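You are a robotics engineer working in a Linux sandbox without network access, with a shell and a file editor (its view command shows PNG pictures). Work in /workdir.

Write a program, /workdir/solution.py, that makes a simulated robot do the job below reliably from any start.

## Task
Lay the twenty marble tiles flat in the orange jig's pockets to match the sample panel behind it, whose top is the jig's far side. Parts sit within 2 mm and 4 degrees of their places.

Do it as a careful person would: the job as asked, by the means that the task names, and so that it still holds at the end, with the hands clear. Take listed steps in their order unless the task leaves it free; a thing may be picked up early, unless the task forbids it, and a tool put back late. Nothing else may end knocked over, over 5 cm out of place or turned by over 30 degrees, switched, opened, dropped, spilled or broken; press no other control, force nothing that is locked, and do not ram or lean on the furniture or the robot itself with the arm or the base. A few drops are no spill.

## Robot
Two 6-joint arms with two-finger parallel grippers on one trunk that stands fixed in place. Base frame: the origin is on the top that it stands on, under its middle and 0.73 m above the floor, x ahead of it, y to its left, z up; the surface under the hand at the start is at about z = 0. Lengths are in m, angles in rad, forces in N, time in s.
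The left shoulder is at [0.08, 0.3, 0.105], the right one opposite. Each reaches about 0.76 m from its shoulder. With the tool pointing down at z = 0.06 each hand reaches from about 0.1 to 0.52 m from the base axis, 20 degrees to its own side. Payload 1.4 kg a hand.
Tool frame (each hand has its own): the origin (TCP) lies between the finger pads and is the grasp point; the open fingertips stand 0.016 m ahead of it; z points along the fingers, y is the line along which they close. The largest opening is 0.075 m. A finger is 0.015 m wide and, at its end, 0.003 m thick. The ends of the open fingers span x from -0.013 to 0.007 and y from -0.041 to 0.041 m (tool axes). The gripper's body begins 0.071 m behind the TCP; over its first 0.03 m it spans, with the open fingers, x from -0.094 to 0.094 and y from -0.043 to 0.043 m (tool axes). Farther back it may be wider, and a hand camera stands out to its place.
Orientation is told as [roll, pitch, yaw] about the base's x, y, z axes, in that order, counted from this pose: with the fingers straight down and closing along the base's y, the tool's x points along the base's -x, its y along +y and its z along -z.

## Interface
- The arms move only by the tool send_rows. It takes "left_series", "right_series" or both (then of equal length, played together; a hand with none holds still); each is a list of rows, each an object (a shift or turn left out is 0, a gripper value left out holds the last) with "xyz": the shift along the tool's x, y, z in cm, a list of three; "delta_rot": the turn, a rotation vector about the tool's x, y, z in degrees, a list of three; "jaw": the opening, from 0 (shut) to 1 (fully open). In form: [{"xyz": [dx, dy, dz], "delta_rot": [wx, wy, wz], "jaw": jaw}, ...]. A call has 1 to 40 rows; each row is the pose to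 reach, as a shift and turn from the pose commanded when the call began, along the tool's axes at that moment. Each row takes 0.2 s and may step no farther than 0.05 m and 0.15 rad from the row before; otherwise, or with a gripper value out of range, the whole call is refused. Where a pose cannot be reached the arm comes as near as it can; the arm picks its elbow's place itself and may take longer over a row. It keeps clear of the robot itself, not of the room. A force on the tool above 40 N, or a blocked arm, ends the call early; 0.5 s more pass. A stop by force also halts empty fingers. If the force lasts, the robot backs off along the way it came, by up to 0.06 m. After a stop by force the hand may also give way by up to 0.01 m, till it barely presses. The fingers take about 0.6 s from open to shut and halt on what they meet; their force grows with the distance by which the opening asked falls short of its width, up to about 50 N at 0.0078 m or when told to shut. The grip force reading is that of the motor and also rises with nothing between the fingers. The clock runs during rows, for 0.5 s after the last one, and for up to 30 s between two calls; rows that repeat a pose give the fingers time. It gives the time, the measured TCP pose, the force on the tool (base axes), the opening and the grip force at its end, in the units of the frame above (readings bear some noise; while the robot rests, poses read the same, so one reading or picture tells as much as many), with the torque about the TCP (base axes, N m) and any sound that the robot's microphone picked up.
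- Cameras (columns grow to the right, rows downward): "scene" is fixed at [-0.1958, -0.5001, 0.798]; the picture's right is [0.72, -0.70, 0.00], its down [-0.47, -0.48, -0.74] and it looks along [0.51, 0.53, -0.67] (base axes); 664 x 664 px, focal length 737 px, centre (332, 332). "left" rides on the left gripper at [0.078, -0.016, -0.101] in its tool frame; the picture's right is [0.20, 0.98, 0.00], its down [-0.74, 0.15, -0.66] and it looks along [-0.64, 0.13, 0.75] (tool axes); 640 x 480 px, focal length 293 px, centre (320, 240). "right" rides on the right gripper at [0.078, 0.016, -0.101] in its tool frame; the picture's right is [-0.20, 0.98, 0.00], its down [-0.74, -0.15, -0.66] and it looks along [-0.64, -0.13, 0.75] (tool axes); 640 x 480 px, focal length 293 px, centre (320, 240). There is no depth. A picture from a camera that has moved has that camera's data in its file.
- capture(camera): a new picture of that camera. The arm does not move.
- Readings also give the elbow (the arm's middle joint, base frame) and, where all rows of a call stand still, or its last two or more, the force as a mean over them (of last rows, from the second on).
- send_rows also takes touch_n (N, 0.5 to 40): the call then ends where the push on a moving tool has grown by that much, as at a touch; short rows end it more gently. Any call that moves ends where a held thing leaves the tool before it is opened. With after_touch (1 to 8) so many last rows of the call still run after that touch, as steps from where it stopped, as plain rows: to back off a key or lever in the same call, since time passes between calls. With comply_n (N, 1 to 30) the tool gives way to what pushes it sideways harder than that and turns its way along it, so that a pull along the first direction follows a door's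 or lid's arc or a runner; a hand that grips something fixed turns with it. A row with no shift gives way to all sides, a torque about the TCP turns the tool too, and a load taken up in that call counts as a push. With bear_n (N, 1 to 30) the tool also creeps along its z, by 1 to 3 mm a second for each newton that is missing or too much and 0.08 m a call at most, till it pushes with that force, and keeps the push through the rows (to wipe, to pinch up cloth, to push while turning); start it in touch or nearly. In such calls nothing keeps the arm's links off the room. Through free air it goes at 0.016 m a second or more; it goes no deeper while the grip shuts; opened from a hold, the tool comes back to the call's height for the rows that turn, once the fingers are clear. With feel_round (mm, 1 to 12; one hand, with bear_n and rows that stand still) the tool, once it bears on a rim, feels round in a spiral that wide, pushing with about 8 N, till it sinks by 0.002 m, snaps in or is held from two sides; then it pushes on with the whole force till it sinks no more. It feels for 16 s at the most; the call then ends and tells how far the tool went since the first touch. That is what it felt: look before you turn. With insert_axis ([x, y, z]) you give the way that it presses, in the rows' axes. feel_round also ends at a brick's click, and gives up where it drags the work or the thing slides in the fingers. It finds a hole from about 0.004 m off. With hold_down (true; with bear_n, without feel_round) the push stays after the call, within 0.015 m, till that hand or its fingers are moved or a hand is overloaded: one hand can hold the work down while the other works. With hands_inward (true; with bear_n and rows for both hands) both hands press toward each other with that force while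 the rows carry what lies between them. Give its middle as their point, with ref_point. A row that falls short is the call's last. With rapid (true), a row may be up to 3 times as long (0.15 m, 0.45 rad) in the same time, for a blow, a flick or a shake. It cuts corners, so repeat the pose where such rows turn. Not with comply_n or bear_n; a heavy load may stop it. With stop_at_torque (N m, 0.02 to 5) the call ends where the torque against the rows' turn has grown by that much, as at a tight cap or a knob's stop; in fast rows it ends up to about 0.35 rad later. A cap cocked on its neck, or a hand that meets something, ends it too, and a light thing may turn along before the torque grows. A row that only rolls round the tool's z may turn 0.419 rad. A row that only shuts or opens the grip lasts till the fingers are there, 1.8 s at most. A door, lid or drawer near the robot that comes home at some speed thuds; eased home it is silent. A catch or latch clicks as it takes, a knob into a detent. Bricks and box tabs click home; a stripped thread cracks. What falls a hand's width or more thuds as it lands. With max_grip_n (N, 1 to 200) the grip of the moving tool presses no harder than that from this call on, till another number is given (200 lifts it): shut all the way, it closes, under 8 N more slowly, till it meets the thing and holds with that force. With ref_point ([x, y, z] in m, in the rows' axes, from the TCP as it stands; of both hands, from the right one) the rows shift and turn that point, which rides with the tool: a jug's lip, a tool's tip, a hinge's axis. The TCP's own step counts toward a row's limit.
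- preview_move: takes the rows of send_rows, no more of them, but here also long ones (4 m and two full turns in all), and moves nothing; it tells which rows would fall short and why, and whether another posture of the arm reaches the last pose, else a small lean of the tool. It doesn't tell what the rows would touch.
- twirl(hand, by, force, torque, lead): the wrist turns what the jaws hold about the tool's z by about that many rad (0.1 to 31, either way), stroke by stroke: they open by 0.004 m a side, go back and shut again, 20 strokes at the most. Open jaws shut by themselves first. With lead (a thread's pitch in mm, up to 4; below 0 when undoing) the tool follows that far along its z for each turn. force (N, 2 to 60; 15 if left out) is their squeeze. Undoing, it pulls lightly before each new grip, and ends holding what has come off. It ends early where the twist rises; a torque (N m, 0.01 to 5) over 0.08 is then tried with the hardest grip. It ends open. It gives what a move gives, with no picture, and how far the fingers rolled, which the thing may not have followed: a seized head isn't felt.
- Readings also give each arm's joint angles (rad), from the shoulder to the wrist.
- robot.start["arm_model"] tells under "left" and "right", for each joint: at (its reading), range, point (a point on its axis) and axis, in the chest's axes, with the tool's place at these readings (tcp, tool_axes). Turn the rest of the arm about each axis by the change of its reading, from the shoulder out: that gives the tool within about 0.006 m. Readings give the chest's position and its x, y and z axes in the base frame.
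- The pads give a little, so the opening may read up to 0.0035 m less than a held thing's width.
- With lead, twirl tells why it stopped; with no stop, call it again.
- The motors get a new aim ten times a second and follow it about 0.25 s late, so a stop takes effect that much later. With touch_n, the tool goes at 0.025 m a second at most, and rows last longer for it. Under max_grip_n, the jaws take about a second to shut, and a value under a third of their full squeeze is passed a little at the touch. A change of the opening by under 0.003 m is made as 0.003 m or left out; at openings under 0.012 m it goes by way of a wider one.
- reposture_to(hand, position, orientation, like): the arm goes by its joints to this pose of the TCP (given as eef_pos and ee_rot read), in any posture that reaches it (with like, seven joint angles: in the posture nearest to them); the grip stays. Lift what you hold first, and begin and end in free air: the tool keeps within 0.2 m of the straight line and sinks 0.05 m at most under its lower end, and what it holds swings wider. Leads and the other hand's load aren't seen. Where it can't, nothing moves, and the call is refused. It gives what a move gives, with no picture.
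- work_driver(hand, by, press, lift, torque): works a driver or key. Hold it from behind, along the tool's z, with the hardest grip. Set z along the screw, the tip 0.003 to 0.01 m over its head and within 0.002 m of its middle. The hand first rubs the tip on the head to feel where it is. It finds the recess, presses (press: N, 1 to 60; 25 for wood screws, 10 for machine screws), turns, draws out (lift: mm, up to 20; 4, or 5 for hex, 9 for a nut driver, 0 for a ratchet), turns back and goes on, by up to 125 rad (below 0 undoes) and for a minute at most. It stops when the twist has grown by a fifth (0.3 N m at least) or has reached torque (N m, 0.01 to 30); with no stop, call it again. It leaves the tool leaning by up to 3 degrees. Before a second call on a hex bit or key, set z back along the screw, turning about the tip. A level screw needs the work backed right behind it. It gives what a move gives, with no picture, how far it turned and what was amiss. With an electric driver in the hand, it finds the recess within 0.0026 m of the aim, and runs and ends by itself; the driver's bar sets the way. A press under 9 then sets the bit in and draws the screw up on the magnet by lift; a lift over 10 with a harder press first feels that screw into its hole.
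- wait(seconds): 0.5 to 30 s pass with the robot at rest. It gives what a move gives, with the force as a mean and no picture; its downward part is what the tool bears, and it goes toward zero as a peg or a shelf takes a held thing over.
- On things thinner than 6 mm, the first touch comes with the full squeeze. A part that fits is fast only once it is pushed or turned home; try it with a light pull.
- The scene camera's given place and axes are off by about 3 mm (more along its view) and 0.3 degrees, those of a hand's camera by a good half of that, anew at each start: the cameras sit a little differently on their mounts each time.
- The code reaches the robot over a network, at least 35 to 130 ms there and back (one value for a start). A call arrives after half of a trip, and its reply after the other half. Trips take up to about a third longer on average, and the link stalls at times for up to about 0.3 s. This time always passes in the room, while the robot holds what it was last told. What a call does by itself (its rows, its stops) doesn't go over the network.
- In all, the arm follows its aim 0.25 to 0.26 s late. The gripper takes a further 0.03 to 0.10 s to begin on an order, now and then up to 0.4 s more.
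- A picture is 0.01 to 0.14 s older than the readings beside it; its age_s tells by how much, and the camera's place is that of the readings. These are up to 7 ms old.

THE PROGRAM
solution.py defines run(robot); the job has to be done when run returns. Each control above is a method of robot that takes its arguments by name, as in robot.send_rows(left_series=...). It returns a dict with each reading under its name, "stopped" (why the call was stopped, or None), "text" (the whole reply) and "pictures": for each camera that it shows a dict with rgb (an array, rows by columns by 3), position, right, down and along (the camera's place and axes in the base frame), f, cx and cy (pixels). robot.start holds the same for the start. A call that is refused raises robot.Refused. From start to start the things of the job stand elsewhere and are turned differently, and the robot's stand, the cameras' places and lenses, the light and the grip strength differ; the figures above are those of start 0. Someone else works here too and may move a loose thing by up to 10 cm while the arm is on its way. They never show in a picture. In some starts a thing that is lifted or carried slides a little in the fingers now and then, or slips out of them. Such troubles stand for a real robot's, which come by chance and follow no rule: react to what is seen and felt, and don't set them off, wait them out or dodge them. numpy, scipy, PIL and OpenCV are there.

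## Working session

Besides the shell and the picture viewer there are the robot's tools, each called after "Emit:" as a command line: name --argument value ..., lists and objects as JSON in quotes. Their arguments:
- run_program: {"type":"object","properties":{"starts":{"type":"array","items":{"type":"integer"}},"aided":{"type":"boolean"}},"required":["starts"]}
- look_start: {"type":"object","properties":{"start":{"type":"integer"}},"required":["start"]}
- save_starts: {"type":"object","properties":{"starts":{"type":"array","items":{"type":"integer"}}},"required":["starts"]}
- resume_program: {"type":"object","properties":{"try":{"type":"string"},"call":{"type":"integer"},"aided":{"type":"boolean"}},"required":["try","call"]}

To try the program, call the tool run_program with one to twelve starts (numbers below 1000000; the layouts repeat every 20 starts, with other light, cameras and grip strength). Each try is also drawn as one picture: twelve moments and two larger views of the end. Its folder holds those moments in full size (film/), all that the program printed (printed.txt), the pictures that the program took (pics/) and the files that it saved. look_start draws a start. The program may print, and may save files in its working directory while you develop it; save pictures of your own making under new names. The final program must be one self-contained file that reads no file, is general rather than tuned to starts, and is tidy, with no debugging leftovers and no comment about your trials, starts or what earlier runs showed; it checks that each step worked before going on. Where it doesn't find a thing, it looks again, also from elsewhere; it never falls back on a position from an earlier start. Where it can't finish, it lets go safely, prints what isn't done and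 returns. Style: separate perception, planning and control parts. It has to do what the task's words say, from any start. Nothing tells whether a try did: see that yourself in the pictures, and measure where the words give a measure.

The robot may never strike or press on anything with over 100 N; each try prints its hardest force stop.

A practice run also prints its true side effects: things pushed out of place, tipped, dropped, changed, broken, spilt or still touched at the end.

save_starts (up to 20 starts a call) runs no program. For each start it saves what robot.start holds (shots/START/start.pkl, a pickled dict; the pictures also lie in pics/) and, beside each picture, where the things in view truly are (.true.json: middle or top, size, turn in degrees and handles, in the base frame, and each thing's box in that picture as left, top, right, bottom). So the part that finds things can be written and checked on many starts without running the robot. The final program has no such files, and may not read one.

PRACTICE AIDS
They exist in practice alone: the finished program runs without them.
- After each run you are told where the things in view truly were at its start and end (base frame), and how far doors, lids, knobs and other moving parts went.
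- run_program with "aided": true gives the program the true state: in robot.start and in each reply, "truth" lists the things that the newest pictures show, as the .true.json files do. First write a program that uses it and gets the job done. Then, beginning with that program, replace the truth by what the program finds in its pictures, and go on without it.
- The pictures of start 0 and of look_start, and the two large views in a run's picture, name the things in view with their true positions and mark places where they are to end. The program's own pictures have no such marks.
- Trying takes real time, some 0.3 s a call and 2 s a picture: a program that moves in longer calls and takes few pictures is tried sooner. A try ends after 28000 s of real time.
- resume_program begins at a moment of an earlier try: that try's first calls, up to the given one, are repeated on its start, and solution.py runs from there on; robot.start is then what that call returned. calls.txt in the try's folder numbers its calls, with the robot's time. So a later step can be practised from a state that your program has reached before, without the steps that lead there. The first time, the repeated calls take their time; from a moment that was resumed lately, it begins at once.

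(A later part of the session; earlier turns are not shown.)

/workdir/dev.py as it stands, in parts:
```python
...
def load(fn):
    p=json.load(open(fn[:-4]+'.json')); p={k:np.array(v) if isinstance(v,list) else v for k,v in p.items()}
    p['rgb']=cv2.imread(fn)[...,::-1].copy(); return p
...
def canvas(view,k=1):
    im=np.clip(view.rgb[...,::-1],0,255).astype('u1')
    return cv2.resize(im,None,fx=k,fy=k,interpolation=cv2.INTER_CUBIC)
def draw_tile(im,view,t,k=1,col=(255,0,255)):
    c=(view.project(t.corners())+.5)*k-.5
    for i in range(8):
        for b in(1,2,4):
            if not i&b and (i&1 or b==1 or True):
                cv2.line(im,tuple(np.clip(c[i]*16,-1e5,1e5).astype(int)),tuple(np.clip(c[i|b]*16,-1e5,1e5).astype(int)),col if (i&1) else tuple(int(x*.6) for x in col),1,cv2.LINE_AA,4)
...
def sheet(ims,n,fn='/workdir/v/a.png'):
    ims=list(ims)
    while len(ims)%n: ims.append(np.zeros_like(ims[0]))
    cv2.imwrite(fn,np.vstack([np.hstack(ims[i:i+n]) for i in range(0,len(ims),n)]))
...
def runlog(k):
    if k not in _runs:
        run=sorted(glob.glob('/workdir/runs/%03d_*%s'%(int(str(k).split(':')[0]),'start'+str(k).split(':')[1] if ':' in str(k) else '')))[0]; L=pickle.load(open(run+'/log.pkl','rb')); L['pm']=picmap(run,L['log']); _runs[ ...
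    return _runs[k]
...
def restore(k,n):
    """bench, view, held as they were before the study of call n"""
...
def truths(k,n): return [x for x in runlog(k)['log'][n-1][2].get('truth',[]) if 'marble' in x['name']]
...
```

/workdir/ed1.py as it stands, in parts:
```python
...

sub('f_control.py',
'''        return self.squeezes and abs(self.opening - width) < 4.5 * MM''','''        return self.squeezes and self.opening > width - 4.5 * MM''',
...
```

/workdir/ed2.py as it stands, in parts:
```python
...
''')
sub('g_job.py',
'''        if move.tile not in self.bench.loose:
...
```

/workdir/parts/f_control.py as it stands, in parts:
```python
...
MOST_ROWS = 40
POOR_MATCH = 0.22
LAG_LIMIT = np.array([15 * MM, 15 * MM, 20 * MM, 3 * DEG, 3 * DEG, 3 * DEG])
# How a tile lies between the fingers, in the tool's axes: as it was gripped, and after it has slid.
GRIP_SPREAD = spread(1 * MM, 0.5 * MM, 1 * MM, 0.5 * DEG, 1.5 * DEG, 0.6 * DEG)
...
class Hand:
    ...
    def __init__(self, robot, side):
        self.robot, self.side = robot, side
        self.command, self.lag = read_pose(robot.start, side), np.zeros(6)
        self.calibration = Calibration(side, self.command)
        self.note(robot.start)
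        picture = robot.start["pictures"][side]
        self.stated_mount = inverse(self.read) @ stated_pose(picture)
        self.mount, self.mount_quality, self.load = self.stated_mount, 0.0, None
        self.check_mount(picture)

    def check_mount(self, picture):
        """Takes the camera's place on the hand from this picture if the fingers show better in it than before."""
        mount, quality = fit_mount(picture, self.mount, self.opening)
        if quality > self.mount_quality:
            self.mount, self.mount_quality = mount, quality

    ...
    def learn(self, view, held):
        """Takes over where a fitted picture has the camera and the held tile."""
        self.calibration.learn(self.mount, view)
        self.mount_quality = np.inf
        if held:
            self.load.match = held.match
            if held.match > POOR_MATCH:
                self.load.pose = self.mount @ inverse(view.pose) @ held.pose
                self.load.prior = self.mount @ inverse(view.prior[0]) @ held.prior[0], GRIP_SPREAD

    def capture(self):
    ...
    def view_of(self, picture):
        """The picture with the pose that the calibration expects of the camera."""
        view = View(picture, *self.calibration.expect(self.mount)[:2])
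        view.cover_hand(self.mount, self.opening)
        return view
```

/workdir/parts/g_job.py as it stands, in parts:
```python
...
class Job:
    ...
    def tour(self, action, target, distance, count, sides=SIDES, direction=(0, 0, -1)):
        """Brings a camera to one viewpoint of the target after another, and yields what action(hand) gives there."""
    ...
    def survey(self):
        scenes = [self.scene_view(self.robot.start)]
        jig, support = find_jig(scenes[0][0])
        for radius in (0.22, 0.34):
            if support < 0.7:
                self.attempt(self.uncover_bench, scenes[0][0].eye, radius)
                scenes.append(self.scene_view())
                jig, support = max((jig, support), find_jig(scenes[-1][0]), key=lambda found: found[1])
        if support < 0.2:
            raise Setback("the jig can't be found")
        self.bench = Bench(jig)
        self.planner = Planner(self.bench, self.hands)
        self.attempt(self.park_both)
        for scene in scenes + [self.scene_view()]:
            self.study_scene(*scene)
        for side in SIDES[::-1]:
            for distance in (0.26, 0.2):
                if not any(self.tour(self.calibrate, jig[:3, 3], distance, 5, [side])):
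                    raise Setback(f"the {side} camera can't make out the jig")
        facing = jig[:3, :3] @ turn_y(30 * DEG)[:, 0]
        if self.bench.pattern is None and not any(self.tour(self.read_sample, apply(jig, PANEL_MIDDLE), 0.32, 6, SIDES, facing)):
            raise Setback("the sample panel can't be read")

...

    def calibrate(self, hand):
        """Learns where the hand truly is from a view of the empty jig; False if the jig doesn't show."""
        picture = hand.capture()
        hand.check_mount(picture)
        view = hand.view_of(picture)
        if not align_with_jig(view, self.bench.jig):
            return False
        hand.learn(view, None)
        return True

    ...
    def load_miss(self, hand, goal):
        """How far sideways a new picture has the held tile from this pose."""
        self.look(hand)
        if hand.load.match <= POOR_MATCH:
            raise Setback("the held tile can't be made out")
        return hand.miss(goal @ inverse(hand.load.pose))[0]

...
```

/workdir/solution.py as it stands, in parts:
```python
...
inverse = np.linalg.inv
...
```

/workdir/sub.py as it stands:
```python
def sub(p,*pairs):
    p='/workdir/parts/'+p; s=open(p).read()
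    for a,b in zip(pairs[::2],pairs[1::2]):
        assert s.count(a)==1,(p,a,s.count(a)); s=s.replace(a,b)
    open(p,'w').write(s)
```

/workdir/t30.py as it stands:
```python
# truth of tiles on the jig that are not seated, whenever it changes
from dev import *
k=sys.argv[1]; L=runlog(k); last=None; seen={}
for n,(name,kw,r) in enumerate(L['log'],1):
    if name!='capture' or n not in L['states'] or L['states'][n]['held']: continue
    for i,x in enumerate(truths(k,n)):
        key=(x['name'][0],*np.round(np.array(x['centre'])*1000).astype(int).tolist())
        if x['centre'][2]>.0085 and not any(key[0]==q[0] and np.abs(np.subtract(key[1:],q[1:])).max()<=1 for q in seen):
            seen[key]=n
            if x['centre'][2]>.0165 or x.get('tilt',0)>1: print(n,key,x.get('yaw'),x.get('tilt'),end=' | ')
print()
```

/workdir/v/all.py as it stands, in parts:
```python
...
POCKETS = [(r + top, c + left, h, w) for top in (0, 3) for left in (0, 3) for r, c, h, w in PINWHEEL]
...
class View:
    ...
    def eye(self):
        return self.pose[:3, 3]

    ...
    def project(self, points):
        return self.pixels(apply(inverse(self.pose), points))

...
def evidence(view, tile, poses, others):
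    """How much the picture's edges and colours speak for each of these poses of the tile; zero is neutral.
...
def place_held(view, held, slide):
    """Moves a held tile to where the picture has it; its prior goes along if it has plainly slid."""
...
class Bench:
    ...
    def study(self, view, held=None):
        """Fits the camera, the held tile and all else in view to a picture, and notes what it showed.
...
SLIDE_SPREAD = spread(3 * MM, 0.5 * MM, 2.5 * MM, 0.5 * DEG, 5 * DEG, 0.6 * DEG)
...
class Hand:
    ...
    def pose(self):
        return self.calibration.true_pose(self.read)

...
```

```bash
cd /workdir; grep -v "look inn\|ease\|doubt\|^Setback\|LAY" runs/013_start6/printed.txt | cut -c1-190; python t30.py 13 | tail -20
```

```text
[0 0s]    mount left 0.79 [-1.5, -1.8, -0.9, 0.1, -0.0, 0.0]
[0 0s]    mount right 0.8 [1.3, -0.7, 2.3, -0.1, -0.0, 0.1]
[8 24s]    mount right 0.8 [1.3, -0.7, 2.3, -0.1, -0.0, 0.1]
[8 24s]    align inn [-11.7, 4.8, -2.4, -0.6, -1.1, -2.0] 305 1.0
[10 25s]    align inn [-0.8, -0.2, 0.6, -0.0, -0.1, 0.1] 367 1.0
[13 37s]    mount left 0.81 [-1.5, -1.7, -0.8, 0.1, -0.1, -0.0]
[13 37s]    align inn [-2.7, 7.5, -1.2, 0.5, 0.8, 3.0] 285 1.0
[15 38s]    align inn [-0.2, 0.6, -0.1, -0.1, 0.0, -0.0] 349 1.0
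[15 38s] SURVEYED [0.34 0.06] -0.04 wwwwrggggyggggywwwwr 18
[15 38s] PICK left white [57, 27, 15] [0.42, 0.252, 0.007] yaw 108 tilt 0 w 27 tilt 0 rim True pocket 0
[36 70s]   laid 1 seating 1.2 [0.0, 0.0, 0.0, 0.0, 0.0, 0.0]
[36 70s] PICK left green [57, 27, 15] [0.282, 0.228, 0.007] yaw 87 tilt 0 w 27 tilt 0 rim True pocket 12
[53 94s]   FORCED OFFSET 0 3 0
[59 100s]   laid 2 seating -1.0 [-1.7, 2.5, 5.0, 0.0, 0.0, 1.2]
[65 115s] NIP [] green [57, 27, 15] [0.28, 0.071, 0.016] yaw 0 tilt 0 -4.9 [-1.7, 2.5, 5.0, 0.0, 0.0, 1.2]
[75 127s]   nipped -0.6 [False] [-3.5, -1.7, 5.0, 0.0, 0.0, 0.0]
[79 138s] PICK left white [57, 27, 15] [0.21, 0.186, 0.008] yaw 65 tilt 0 w 27 tilt 0 rim True pocket 3
[94 162s]   FORCED OFFSET 3 0 0
[101 169s]   laid 3 seating -0.5 [-0.8, -1.8, 2.6, -5.4, 0.0, 0.0]
[105 179s] NIP [] white [57, 27, 15] [0.355, 0.116, 0.016] yaw 90 tilt 0 -3.4 [-0.4, -1.8, 2.6, -5.4, 0.1, -1.2]
[116 192s]   nipped 1.8 [True] [-0.4, 0.0, 0.0, 0.0, 0.0, 0.0]
[116 192s] PICK left green [57, 27, 15] [0.362, 0.341, 0.007] yaw 97 tilt 0 w 27 tilt 0 rim True pocket 10
[144 227s]   FORCED OFFSET 0 0 7
[150 233s]   laid 4 seating -4.3 [-0.8, 0.4, 5.0, 0.0, 0.0, 6.0]
[150 233s] NIP [] green [57, 27, 15] [0.31, 0.131, 0.016] yaw 0 tilt 0 -4.3 [-0.8, 0.4, 5.0, 0.0, 0.0, 6.0]
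[161 244s]   nipped -1.2 [False] [-1.7, -1.7, 5.0, 0.0, 0.0, 0.0]
[165 255s] PICK left white [57, 27, 15] [0.208, -0.08, 0.008] yaw 118 tilt 0 w 57 tilt 0 rim True pocket 2
[177 275s]   FORCED DROP 0 0 0
[179 277s] SETBACK a white tile slipped out of the fingers
[180 279s] HUNT white [57, 27, 15] [0.37, 0.07, 0.045] yaw 180 tilt 0 0.075
[184 290s]    stray 2 ('white [57, 27, 15] [0.372, 0.071, 0.018] yaw -1 tilt 6', np.float64(0.42)) cpu 7.5
[184 290s]   hunted True
[184 290s] PICK left green [57, 27, 15] [0.304, 0.321, 0.007] yaw 82 tilt 0 w 27 tilt 0 rim True pocket 11
[204 330s]   laid 6 seating 0.9 [-0.4, 0.8, 0.0, 0.0, 0.0, 0.0]
[204 330s] NIP [] white [57, 27, 15] [0.37, 0.071, 0.016] yaw 0 tilt 0 -22.7 [1.9, 0.4, 2.6, -0.1, -4.9, -1.2]
[215 341s]   nipped 1.8 [True] [0.0, 0.0, 0.0, 0.0, 0.0, 0.0]
[215 341s] PICK left yellow [27, 27, 15] [0.486, 0.34, 0.008] yaw 0 tilt 0 w 27 tilt 0 rim True pocket 14
[225 365s] SETBACK a yellow tile slipped out of the fingers
[226 367s] HUNT yellow [27, 27, 15] [0.297, 0.102, 0.045] yaw -179 tilt 1 0.075
[230 379s]    stray 2 ('yellow [27, 27, 15] [0.268, 0.095, 0.025] yaw 50 tilt 36', np.float64(0.57)) cpu 2.9
[230 379s]   hunted True
[230 379s] RESCUE left yellow [27, 27, 15] [0.268, 0.095, 0.025] yaw 50 tilt 36 w 27 tip [266.0, 91.0, 27.0] tilt 0
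[243 410s] PUT yellow [27, 27, 15] [0.181, 0.075, 0.007] yaw -120 tilt 0
[244 412s] HUNT yellow [27, 27, 15] [0.181, 0.075, 0.007] yaw -120 tilt 0 0.075
[246 414s]   hunted True
[248 422s] NIP [False] green [57, 27, 15] [0.31, 0.131, 0.016] yaw 0 tilt 0 -3.0 [-1.1, 0.4, 2.6, 0.1, 4.9, -1.2]
[258 434s]   nipped 1.5 [False, True] [-0.4, 0.0, 0.0, 0.0, 0.0, 0.0]
[258 434s] PICK left yellow [27, 27, 15] [0.182, 0.076, 0.007] yaw 59 tilt 0 w 27 tilt 0 rim True pocket 14
[290 469s]   laid 7 seating 0.8 [-0.8, 0.4, 0.0, 0.0, 0.0, 0.0]
[290 469s] PICK left green [57, 27, 15] [0.359, 0.267, 0.007] yaw 94 tilt 0 w 57 tilt 5 rim True pocket 5
[307 494s]   FORCED OFFSET 0 -3 0
[315 501s]   laid 8 seating 1.5 [-0.4, -0.4, 0.0, 0.0, 0.0, 0.0]
[315 501s] PICK left red [27, 27, 15] [0.481, 0.098, 0.007] yaw 2 tilt 0 w 27 tilt 5 rim True pocket 19
[338 535s]   FORCED DROP 12 9 20
[340 538s] SETBACK a red tile slipped out of the fingers
[341 540s] HUNT red [27, 27, 15] [0.307, 0.019, 0.046] yaw -70 tilt 0 0.075
[345 549s]    stray 2 ('red [27, 27, 15] [0.308, 0.019, 0.02] yaw 20 tilt 2', np.float64(0.49)) cpu 2.7
[345 549s]   hunted True
[345 549s] RESCUE left red [27, 27, 15] [0.308, 0.019, 0.02] yaw 20 tilt 2 w 27 tip [308.0, 19.0, 20.0] tilt 0
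[358 579s] PUT red [27, 27, 15] [0.421, 0.216, 0.008] yaw 100 tilt 0
[359 581s] HUNT red [27, 27, 15] [0.421, 0.216, 0.008] yaw 100 tilt 0 0.075
[361 583s]   hunted True
[365 593s] PICK left red [27, 27, 15] [0.422, 0.216, 0.008] yaw 10 tilt 0 w 27 tilt 0 rim True pocket 19
[384 619s] SETBACK a red tile slipped out of the fingers
[385 622s] HUNT red [27, 27, 15] [0.374, 0.101, 0.043] yaw 6 tilt 0 0.075
[387 626s]   hunted True
[387 626s] PICK left red [27, 27, 15] [0.389, 0.197, 0.008] yaw 71 tilt 0 w 27 tilt 0 rim True pocket 19
[407 650s]   FORCED OFFSET -3 0 0
[412 656s]   laid 9 seating -1.9 [-2.1, 0.8, 2.5, 0.0, 11.1, 0.0]
[414 663s] NIP [] red [27, 27, 15] [0.295, 0.011, 0.016] yaw 0 tilt 0 -2.7 [-2.1, 0.8, 2.5, 0.0, 11.1, 0.0]
[429 680s]   nipped 1.2 [True] [0.0, 0.4, 0.0, 0.0, 0.0, 1.2]
[429 680s] PICK left white [57, 27, 15] [0.292, -0.117, 0.007] yaw 68 tilt 0 w 57 tilt 10 rim True pocket 1
[455 715s]   laid 10 seating 2.6 [0.4, -0.0, 0.0, 0.0, 0.0, 0.0]
[455 715s] PICK left green [57, 27, 15] [0.511, 0.216, 0.007] yaw 127 tilt 0 w 57 tilt 10 rim True pocket 6
[476 741s]   FORCED OFFSET 0 2.5 4
[488 752s]   laid 11 seating -5.3 [-1.0, -0.4, 2.6, -0.1, 11.5, 1.2]
[488 752s] NIP [] green [57, 27, 15] [0.415, -0.004, 0.016] yaw 90 tilt 0 -5.3 [-1.0, -0.4, 2.6, -0.1, 11.5, 1.2]
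[504 778s]   nipped -2.2 [False] [-0.0, -1.1, 2.6, -4.9, 0.0, 0.0]
[508 791s] PICK right white [57, 27, 15] [0.356, -0.212, 0.008] yaw 90 tilt 0 w 27 tilt 0 rim True pocket 17
[524 815s]   FORCED DROP -20 14 40
[526 819s] SETBACK a white tile slipped out of the fingers
[527 821s] HUNT white [57, 27, 15] [0.262, -0.005, 0.047] yaw 40 tilt 1 0.075
[531 832s]    stray 2 ('white [57, 27, 15] [0.252, 0.001, 0.021] yaw 68 tilt 4', np.float64(0.67)) cpu 10.3
[531 832s]   hunted True
[531 832s] RESCUE left white [57, 27, 15] [0.252, 0.001, 0.021] yaw 68 tilt 4 w 57 tip [252.0, 1.0, 20.0] tilt 0
[546 879s] PUT white [57, 27, 15] [0.18, 0.036, 0.008] yaw -80 tilt 0
[547 881s] HUNT white [57, 27, 15] [0.18, 0.036, 0.008] yaw -80 tilt 0 0.075
[549 890s]   hunted True
[549 890s] PICK left white [57, 27, 15] [0.18, 0.036, 0.008] yaw 100 tilt 0 w 57 tilt 0 rim True pocket 15
[558 910s] SETBACK the held tile can't be made out
[564 929s] PUT white [57, 27, 15] [0.18, 0.036, 0.007] yaw -40 tilt 0
[564 929s] PICK left white [57, 27, 15] [0.18, 0.036, 0.007] yaw -40 tilt 0 w 27 tilt 0 rim True pocket 15
[591 960s]   FORCED OFFSET 0 -2.5 0
[597 968s]   laid 12 seating 1.6 [-0.4, 0.4, 0.0, 0.0, 0.0, 0.0]
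[597 968s] PICK right white [57, 27, 15] [0.442, -0.128, 0.008] yaw 106 tilt 0 w 27 tilt 0 rim True pocket 17
[616 1006s]   laid 13 seating 1.0 [-0.0, -0.4, 0.0, 0.0, 0.0, 0.0]
[616 1006s] PICK right green [57, 27, 15] [0.3, -0.218, 0.007] yaw 89 tilt 0 w 57 tilt 0 rim True pocket 7
[634 1028s]   FORCED OFFSET 2.5 0 0
[640 1035s]   laid 14 seating -5.4 [-2.8, -0.4, 2.6, 0.0, 5.4, 0.0]
[640 1035s] NIP [] green [57, 27, 15] [0.37, -0.019, 0.016] yaw 0 tilt 0 -5.4 [-2.8, -0.4, 2.6, 0.0, 5.4, 0.0]
[651 1045s]   nipped 0.3 [True] [0.8, 0.4, 0.0, 0.0, 0.0, 0.0]
[651 1045s] PICK right green [57, 27, 15] [0.355, -0.12, 0.008] yaw 88 tilt 0 w 27 tilt 5 rim True pocket 8
[664 1062s]   FORCED DROP 6 -5 10
[666 1064s] SETBACK a green tile slipped out of the fingers
[667 1066s] HUNT green [57, 27, 15] [0.361, 0.022, 0.042] yaw 100 tilt 0 0.075
[671 1080s]    stray 2 ('green [57, 27, 15] [0.355, 0.024, 0.018] yaw 90 tilt 5', np.float64(0.4)) cpu 17.9
[671 1080s]   hunted True
[671 1080s] PICK right white [57, 27, 15] [0.506, -0.186, 0.007] yaw 103 tilt 0 w 27 tilt 0 rim True pocket 16
[693 1129s]   laid 16 seating 1.4 [-0.4, 0.0, 0.0, 0.0, 0.0, 0.0]
[695 1137s] PICK right white [57, 27, 15] [0.099, -0.161, 0.007] yaw 132 tilt 0 w 57 tilt 0 rim True pocket 18
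[706 1156s] SETBACK a white tile slipped out of the fingers
[707 1158s] HUNT white [57, 27, 15] [0.15, -0.081, 0.044] yaw 116 tilt 0 0.075
[709 1164s]   hunted True
[709 1164s] PICK right white [57, 27, 15] [0.117, -0.124, 0.008] yaw 143 tilt 0 w 57 tilt 0 rim True pocket 18
[750 1216s]   laid 17 seating 0.1 [0.4, -0.4, 0.0, 0.0, 0.0, 0.0]
[750 1216s] PICK left green [57, 27, 15] [0.183, 0.306, 0.007] yaw 104 tilt 0 w 57 tilt 20 rim True pocket 13
[770 1248s]   laid 18 seating 2.1 [0.0, 0.4, 0.0, 0.0, 0.0, 0.0]
[770 1248s] PICK left red [27, 27, 15] [0.668, 0.242, 0.008] yaw 11 tilt 0 w 27 tilt 40 rim False pocket 4
[791 1283s] SETBACK a red tile slipped out of the fingers
[792 1285s] HUNT red [27, 27, 15] [0.523, 0.242, 0.047] yaw 11 tilt 20 0.075
[794 1291s]   hunted True
[794 1291s] PICK left red [27, 27, 15] [0.54, 0.243, 0.007] yaw 30 tilt 0 w 27 tilt 10 rim True pocket 4
[819 1326s]   laid 19 seating 0.1 [-0.0, -0.8, 0.0, 0.0, 0.0, 1.2]
[819 1326s] PICK right yellow [27, 27, 15] [0.59, -0.122, 0.007] yaw 73 tilt 0 w 27 tilt 35 rim False pocket 9
[829 1354s] SETBACK a yellow tile slipped out of the fingers
[830 1356s] HUNT yellow [27, 27, 15] [0.513, -0.127, 0.048] yaw 116 tilt 17 0.075
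[832 1360s]   hunted True
[832 1360s] PICK right yellow [27, 27, 15] [0.506, -0.105, 0.007] yaw 2 tilt 0 w 27 tilt 10 rim True pocket 9
[863 1402s]   laid 20 seating 0.2 [-0.8, 0.0, 0.0, 0.0, 0.0, 0.0]
[863 1402s] INSPECT
[871 1428s]   inspected 9 8 7 7 6 5 5 7 5 7 6 7 10 5 3 8 11 7 13 3
All twenty tiles lie in their pockets.
[872 1438s] END cpu 233
59 ('g', 288, 69, 18) -179.0 13 | 101 ('w', 362, 105, 18) 89.0 6 | 150 ('g', 318, 125, 21) -174.0 0 | 182 ('w', 379, 65, 18) -1.0 5 | 204 ('w', 381, 65, 18) -2.0 5 | 228 ('y', 276, 89, 24) 50.0 146 | 290 ('y', 302, 95, 16) -90.0 180 | 343 ('r', 316, 13, 21) -160.0 0 | 412 ('r', 301, 5, 18) 0.0 168 | 429 ('r', 304, 6, 16) 0.0 180 | 640 ('g', 375, -25, 18) -1.0 5 | 669 ('g', 363, 19, 18) -90.0 5 | 693 ('r', 302, 5, 16) 0.0 180 | 
```

View /workdir/runs/013_start6/film.png

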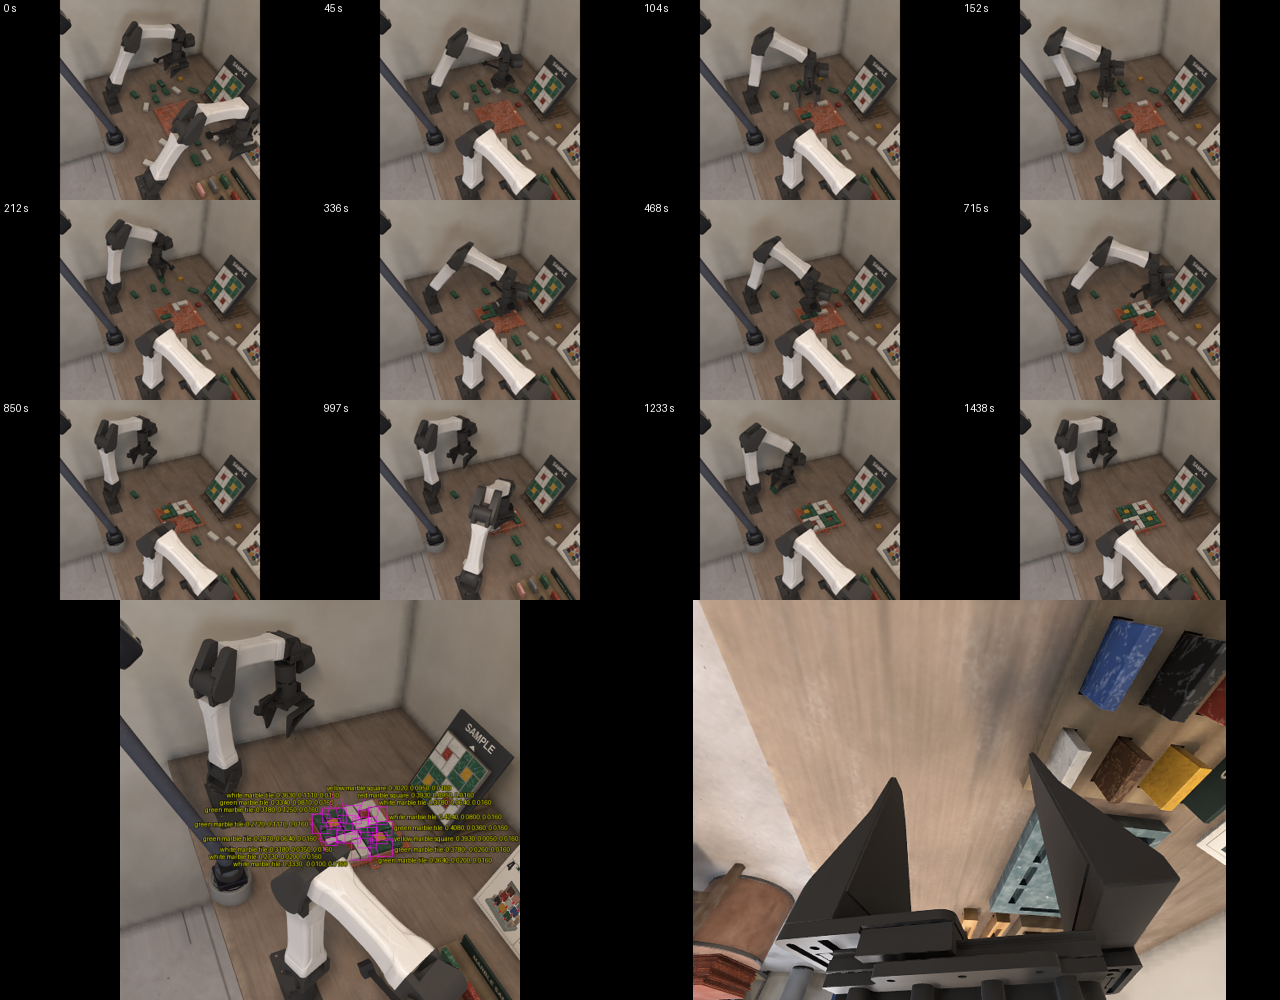

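```bash
cd /workdir; python - <<'EOF'
from dev import *
ims=[]
for n in (865,867,869,871):
    b,v,h,s,cam=restore(13,n); v.pose=s['pose']
    raw=cv2.imread(runlog(13)['pm'][n]); c=v.project(b.jig[:3,3]).astype(int)
    raw=cv2.copyMakeBorder(raw,200,200,200,200,0)[c[1]+50:c[1]+350,c[0]+25:c[0]+375]
    im=cv2.resize(raw,None,fx=2.2,fy=2.2,interpolation=cv2.INTER_CUBIC)
    for k in (14,19):
        p=(v.project(b.laid[POCKETS[k]].pose[:3,3]+[0,0,.0075])-c+[175,150])*2.2; cv2.circle(im,tuple(p.astype(int)),3,(255,0,0),-1)
    ims.append(im)
sheet(ims,2)
print([ (x['name'],x['centre'],x['tilt']) for x in truths(13,871) if 'square' in x['name']])
print(json.load(open('shots/6/pics/000_scene.true.json')).keys())
d=json.load(open('shots/6/pics/000_scene.true.json')); print({k:v for k,v in d.items() if k!='things'}); print(d['things'][0])
EOF
```

```text
[('red marble square', [0.393, 0.095, 0.016], 0), ('yellow marble square', [0.393, 0.005, 0.016], 0), ('yellow marble square', [0.302, 0.095, 0.016], 180)]
dict_keys(['time_s', 'things'])
{'time_s': 0.0}
{'name': 'white marble tile', 'centre': [0.216, -0.086, 0.008], 'size': [0.057, 0.027, 0.015], 'yaw': -62.0, 'tilt': 0, 'foot_top_z': [0.0, 0.015], 'box': [327, 458, 356, 487]}
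```

View /workdir/v/a.png

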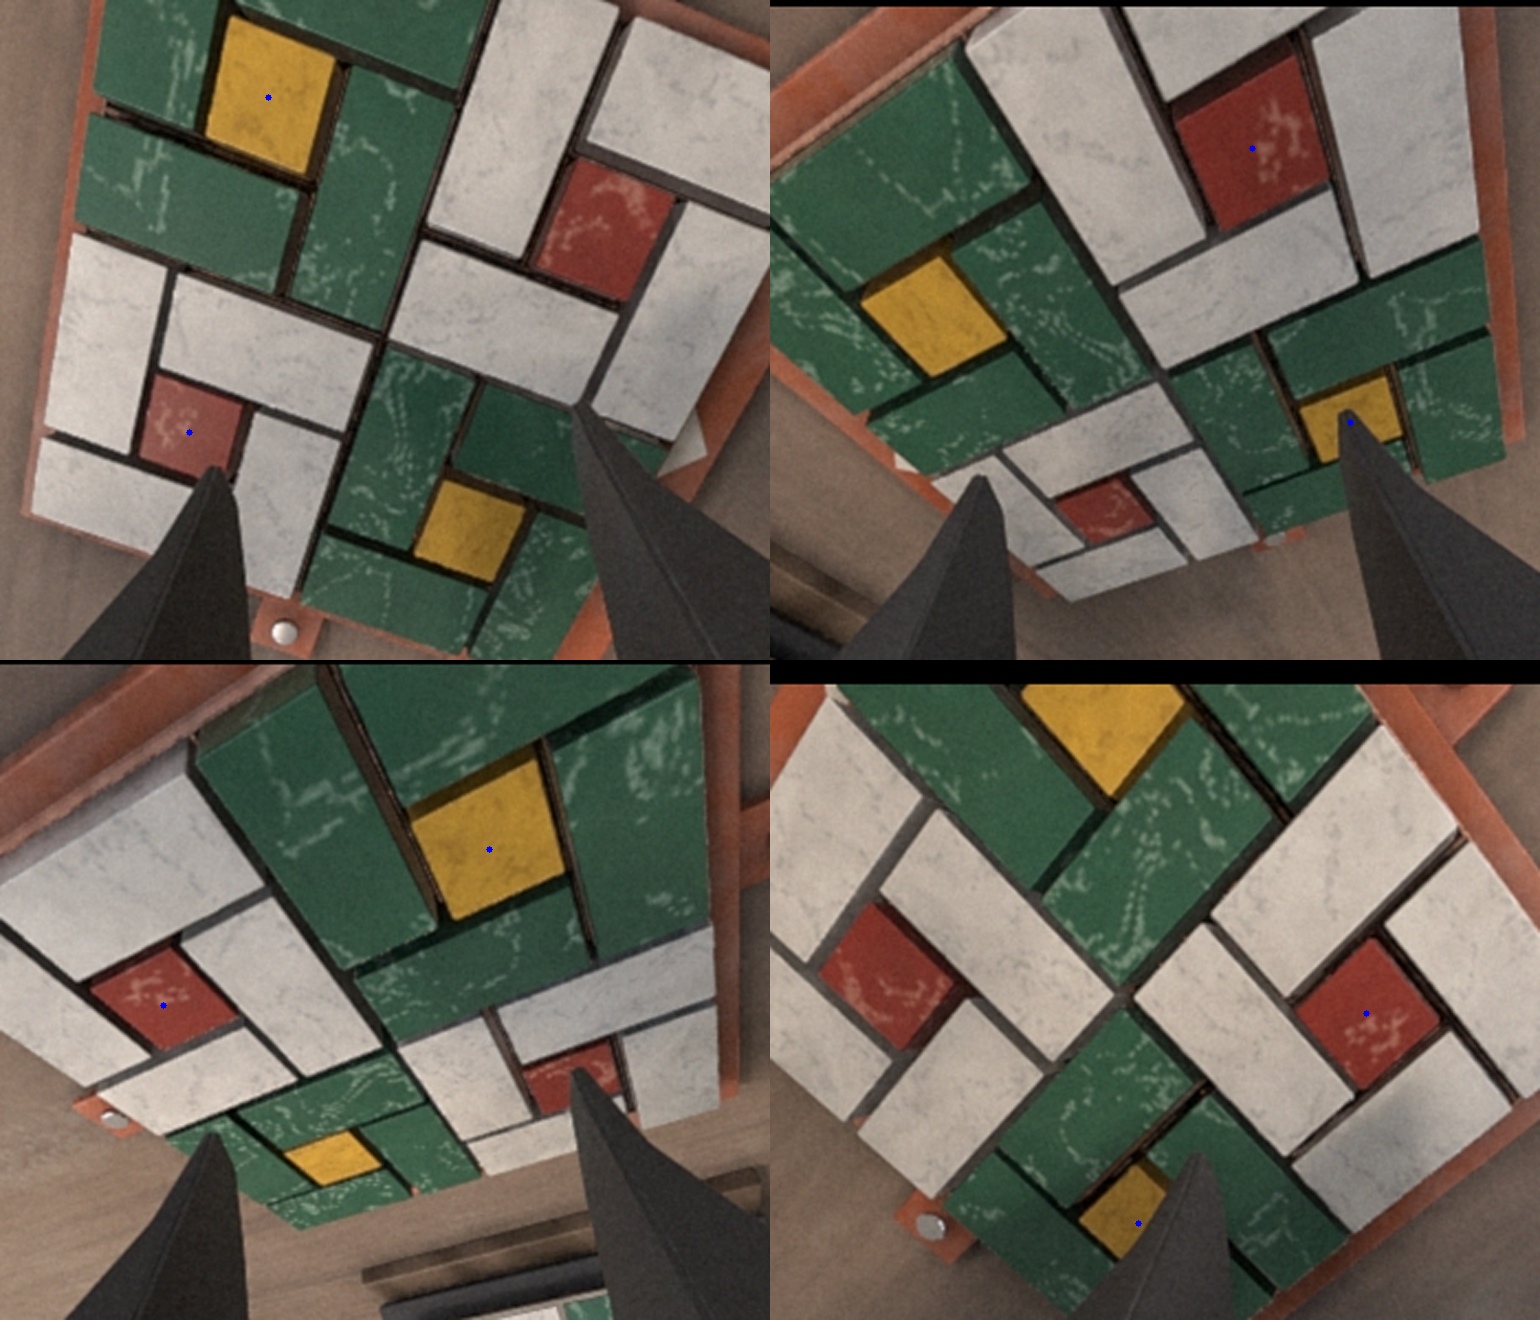

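```bash
cd /workdir; cat > t36.py <<'EOF'
from dev import *
ims=[]
for a in sys.argv[1:]:
    k,n=a.rsplit(',',1); n=int(n)
    b,v,h,s,cam=restore(k,n); H=s['hands'][cam]; axes=np.kron(np.eye(2),H['pose'][:3,:3])
    im=canvas(v,3); draw_tile(im,v,h,3,(255,255,0)); e0=evidence(v,h,h.pose[None],[])
    place_held(v,h,axes@SLIDE_SPREAD@axes.T); e1=evidence(v,h,h.pose[None],[]); b.study(v,h); draw_tile(im,v,h,3)
    print(a,np.round(e0,1).ravel(),np.round(e1,1).ravel(),h.match,h.support,h.seen)
    ims+= [canvas(v,3)[450:1050,560:1360],im[450:1050,560:1360]]
sheet(ims,2)
EOF
python t36.py 13,558 12:19,472; grep -n "^\[55[0-9] " runs/013_start6/printed.txt | cut -c1-200
```

```text
13,558 [-3.4 18.5] [ 3.2 19.4] 0.18228023353859 0.7659574468085106 94
12:19,472 [ 2.8 18.5] [ 3.9 18.6] 0.21182966513789184 0.8421052631578947 95
324:[551 899s]    look inn [-0.3, -0.1, -1.3, -0.2, 0.0, 0.0] jig 62/1.00 meas 1 loose 9 
325:[551 899s]      doubt 19:+0.8
326:[554 902s]    look inn [-0.6, -0.4, 0.1, 0.0, -0.1, -0.1] jig 70/1.00 meas 1 loose 9 
327:[554 902s]      doubt 19:+0.8
328:[556 907s] LAY 15
329:[558 910s]    look inn [-0.0, -0.1, -0.2, -0.1, 0.0, -0.1] jig 687/0.95 meas 1 loose 8 held 0.77/0.18 [0.1, -0.2, -2.7, 0.4, 0.2, 0.0]
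330:[558 910s]      doubt 19:+2.1
331:[558 910s] SETBACK the held tile can't be made out
```

View /workdir/v/a.png

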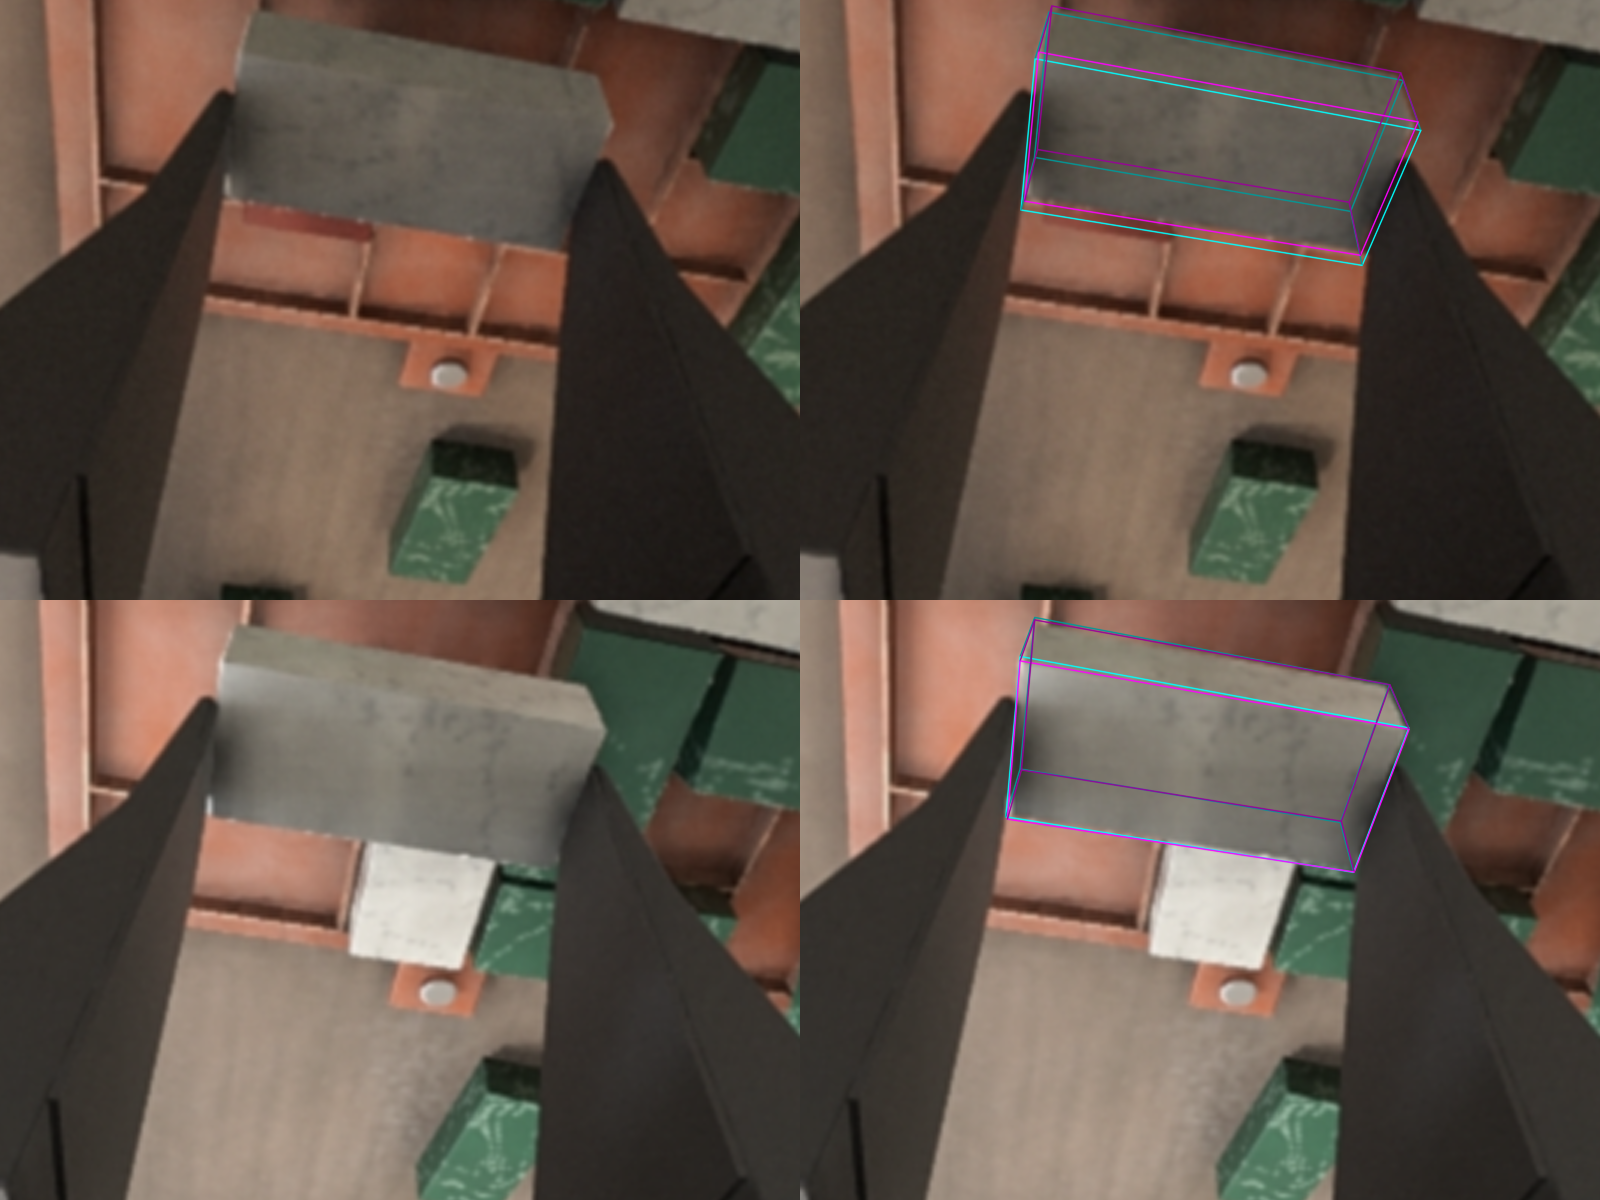

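```bash
cd /workdir; grep -ho "held [0-9.]*/[-0-9.]*" runs/01[0-3]_*/printed.txt | awk '{split($2,a,"/"); printf "%.2f %s\n", a[1]+a[2], $2}' | sort -n | head -24 | tr '\n' ';'
python - <<'EOF'
from sub import sub
sub('f_control.py',
'''POOR_MATCH = 0.22
''','',
'''        self.mount, self.mount_quality, self.load = self.stated_mount, 0.0, None
        self.check_mount(picture)
''','''        self.mount, self.mount_quality = self.stated_mount, 0.0
        self.load, self.load_shows = None, False
        self.check_mount(picture)
''',
'''        self.mount_quality = np.inf
        if held:
            self.load.match = held.match
            if held.match > POOR_MATCH:
                self.load.pose = self.mount @ inverse(view.pose) @ held.pose
                self.load.prior = self.mount @ inverse(view.prior[0]) @ held.prior[0], GRIP_SPREAD
''','''        self.load_shows = held is not None and held.match > 0 and held.match + held.support > 0.8
        if self.load_shows:
            self.load.pose = self.mount @ inverse(view.pose) @ held.pose
            self.load.prior = self.mount @ inverse(view.prior[0]) @ held.prior[0], GRIP_SPREAD
''')
sub('g_job.py',
'''        if hand.load.match <= POOR_MATCH:''','''        if not hand.load_shows:''',
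'''            for distance in (0.26, 0.2):
                if not any(self.tour(self.calibrate, jig[:3, 3], distance, 5, [side])):''',
'''            for distance, first in ((0.26, True), (0.2, False)):
                if not any(self.tour(functools.partial(self.calibrate, with_mount=first), jig[:3, 3], distance, 5, [side])):''',
'''    def calibrate(self, hand):''','''    def calibrate(self, hand, with_mount):''',
'''        hand.check_mount(picture)
        view = hand.view_of(picture)''','''        if with_mount:
            hand.check_mount(picture)
        view = hand.view_of(picture)''')
EOF
cat parts/[a-z]_*.py > solution.py; python -c "import solution"
```

```text
0.59 0.42/0.17;0.74 0.45/0.29;0.81 0.48/0.33;0.83 0.52/0.31;0.85 0.49/0.36;0.88 0.88/0.00;0.95 0.77/0.18;0.96 0.88/0.08;1.03 0.70/0.33;1.04 0.62/0.42;1.05 0.84/0.21;1.10 0.76/0.34;1.11 0.93/0.18;1.12 0.76/0.36;1.15 0.76/0.39;1.16 0.73/0.43;1.16 0.78/0.38;1.19 0.70/0.49;1.20 0.73/0.47;1.21 0.80/0.41;1.22 0.79/0.43;1.22 0.81/0.41;1.25 0.77/0.48;1.26 0.71/0.55;
```

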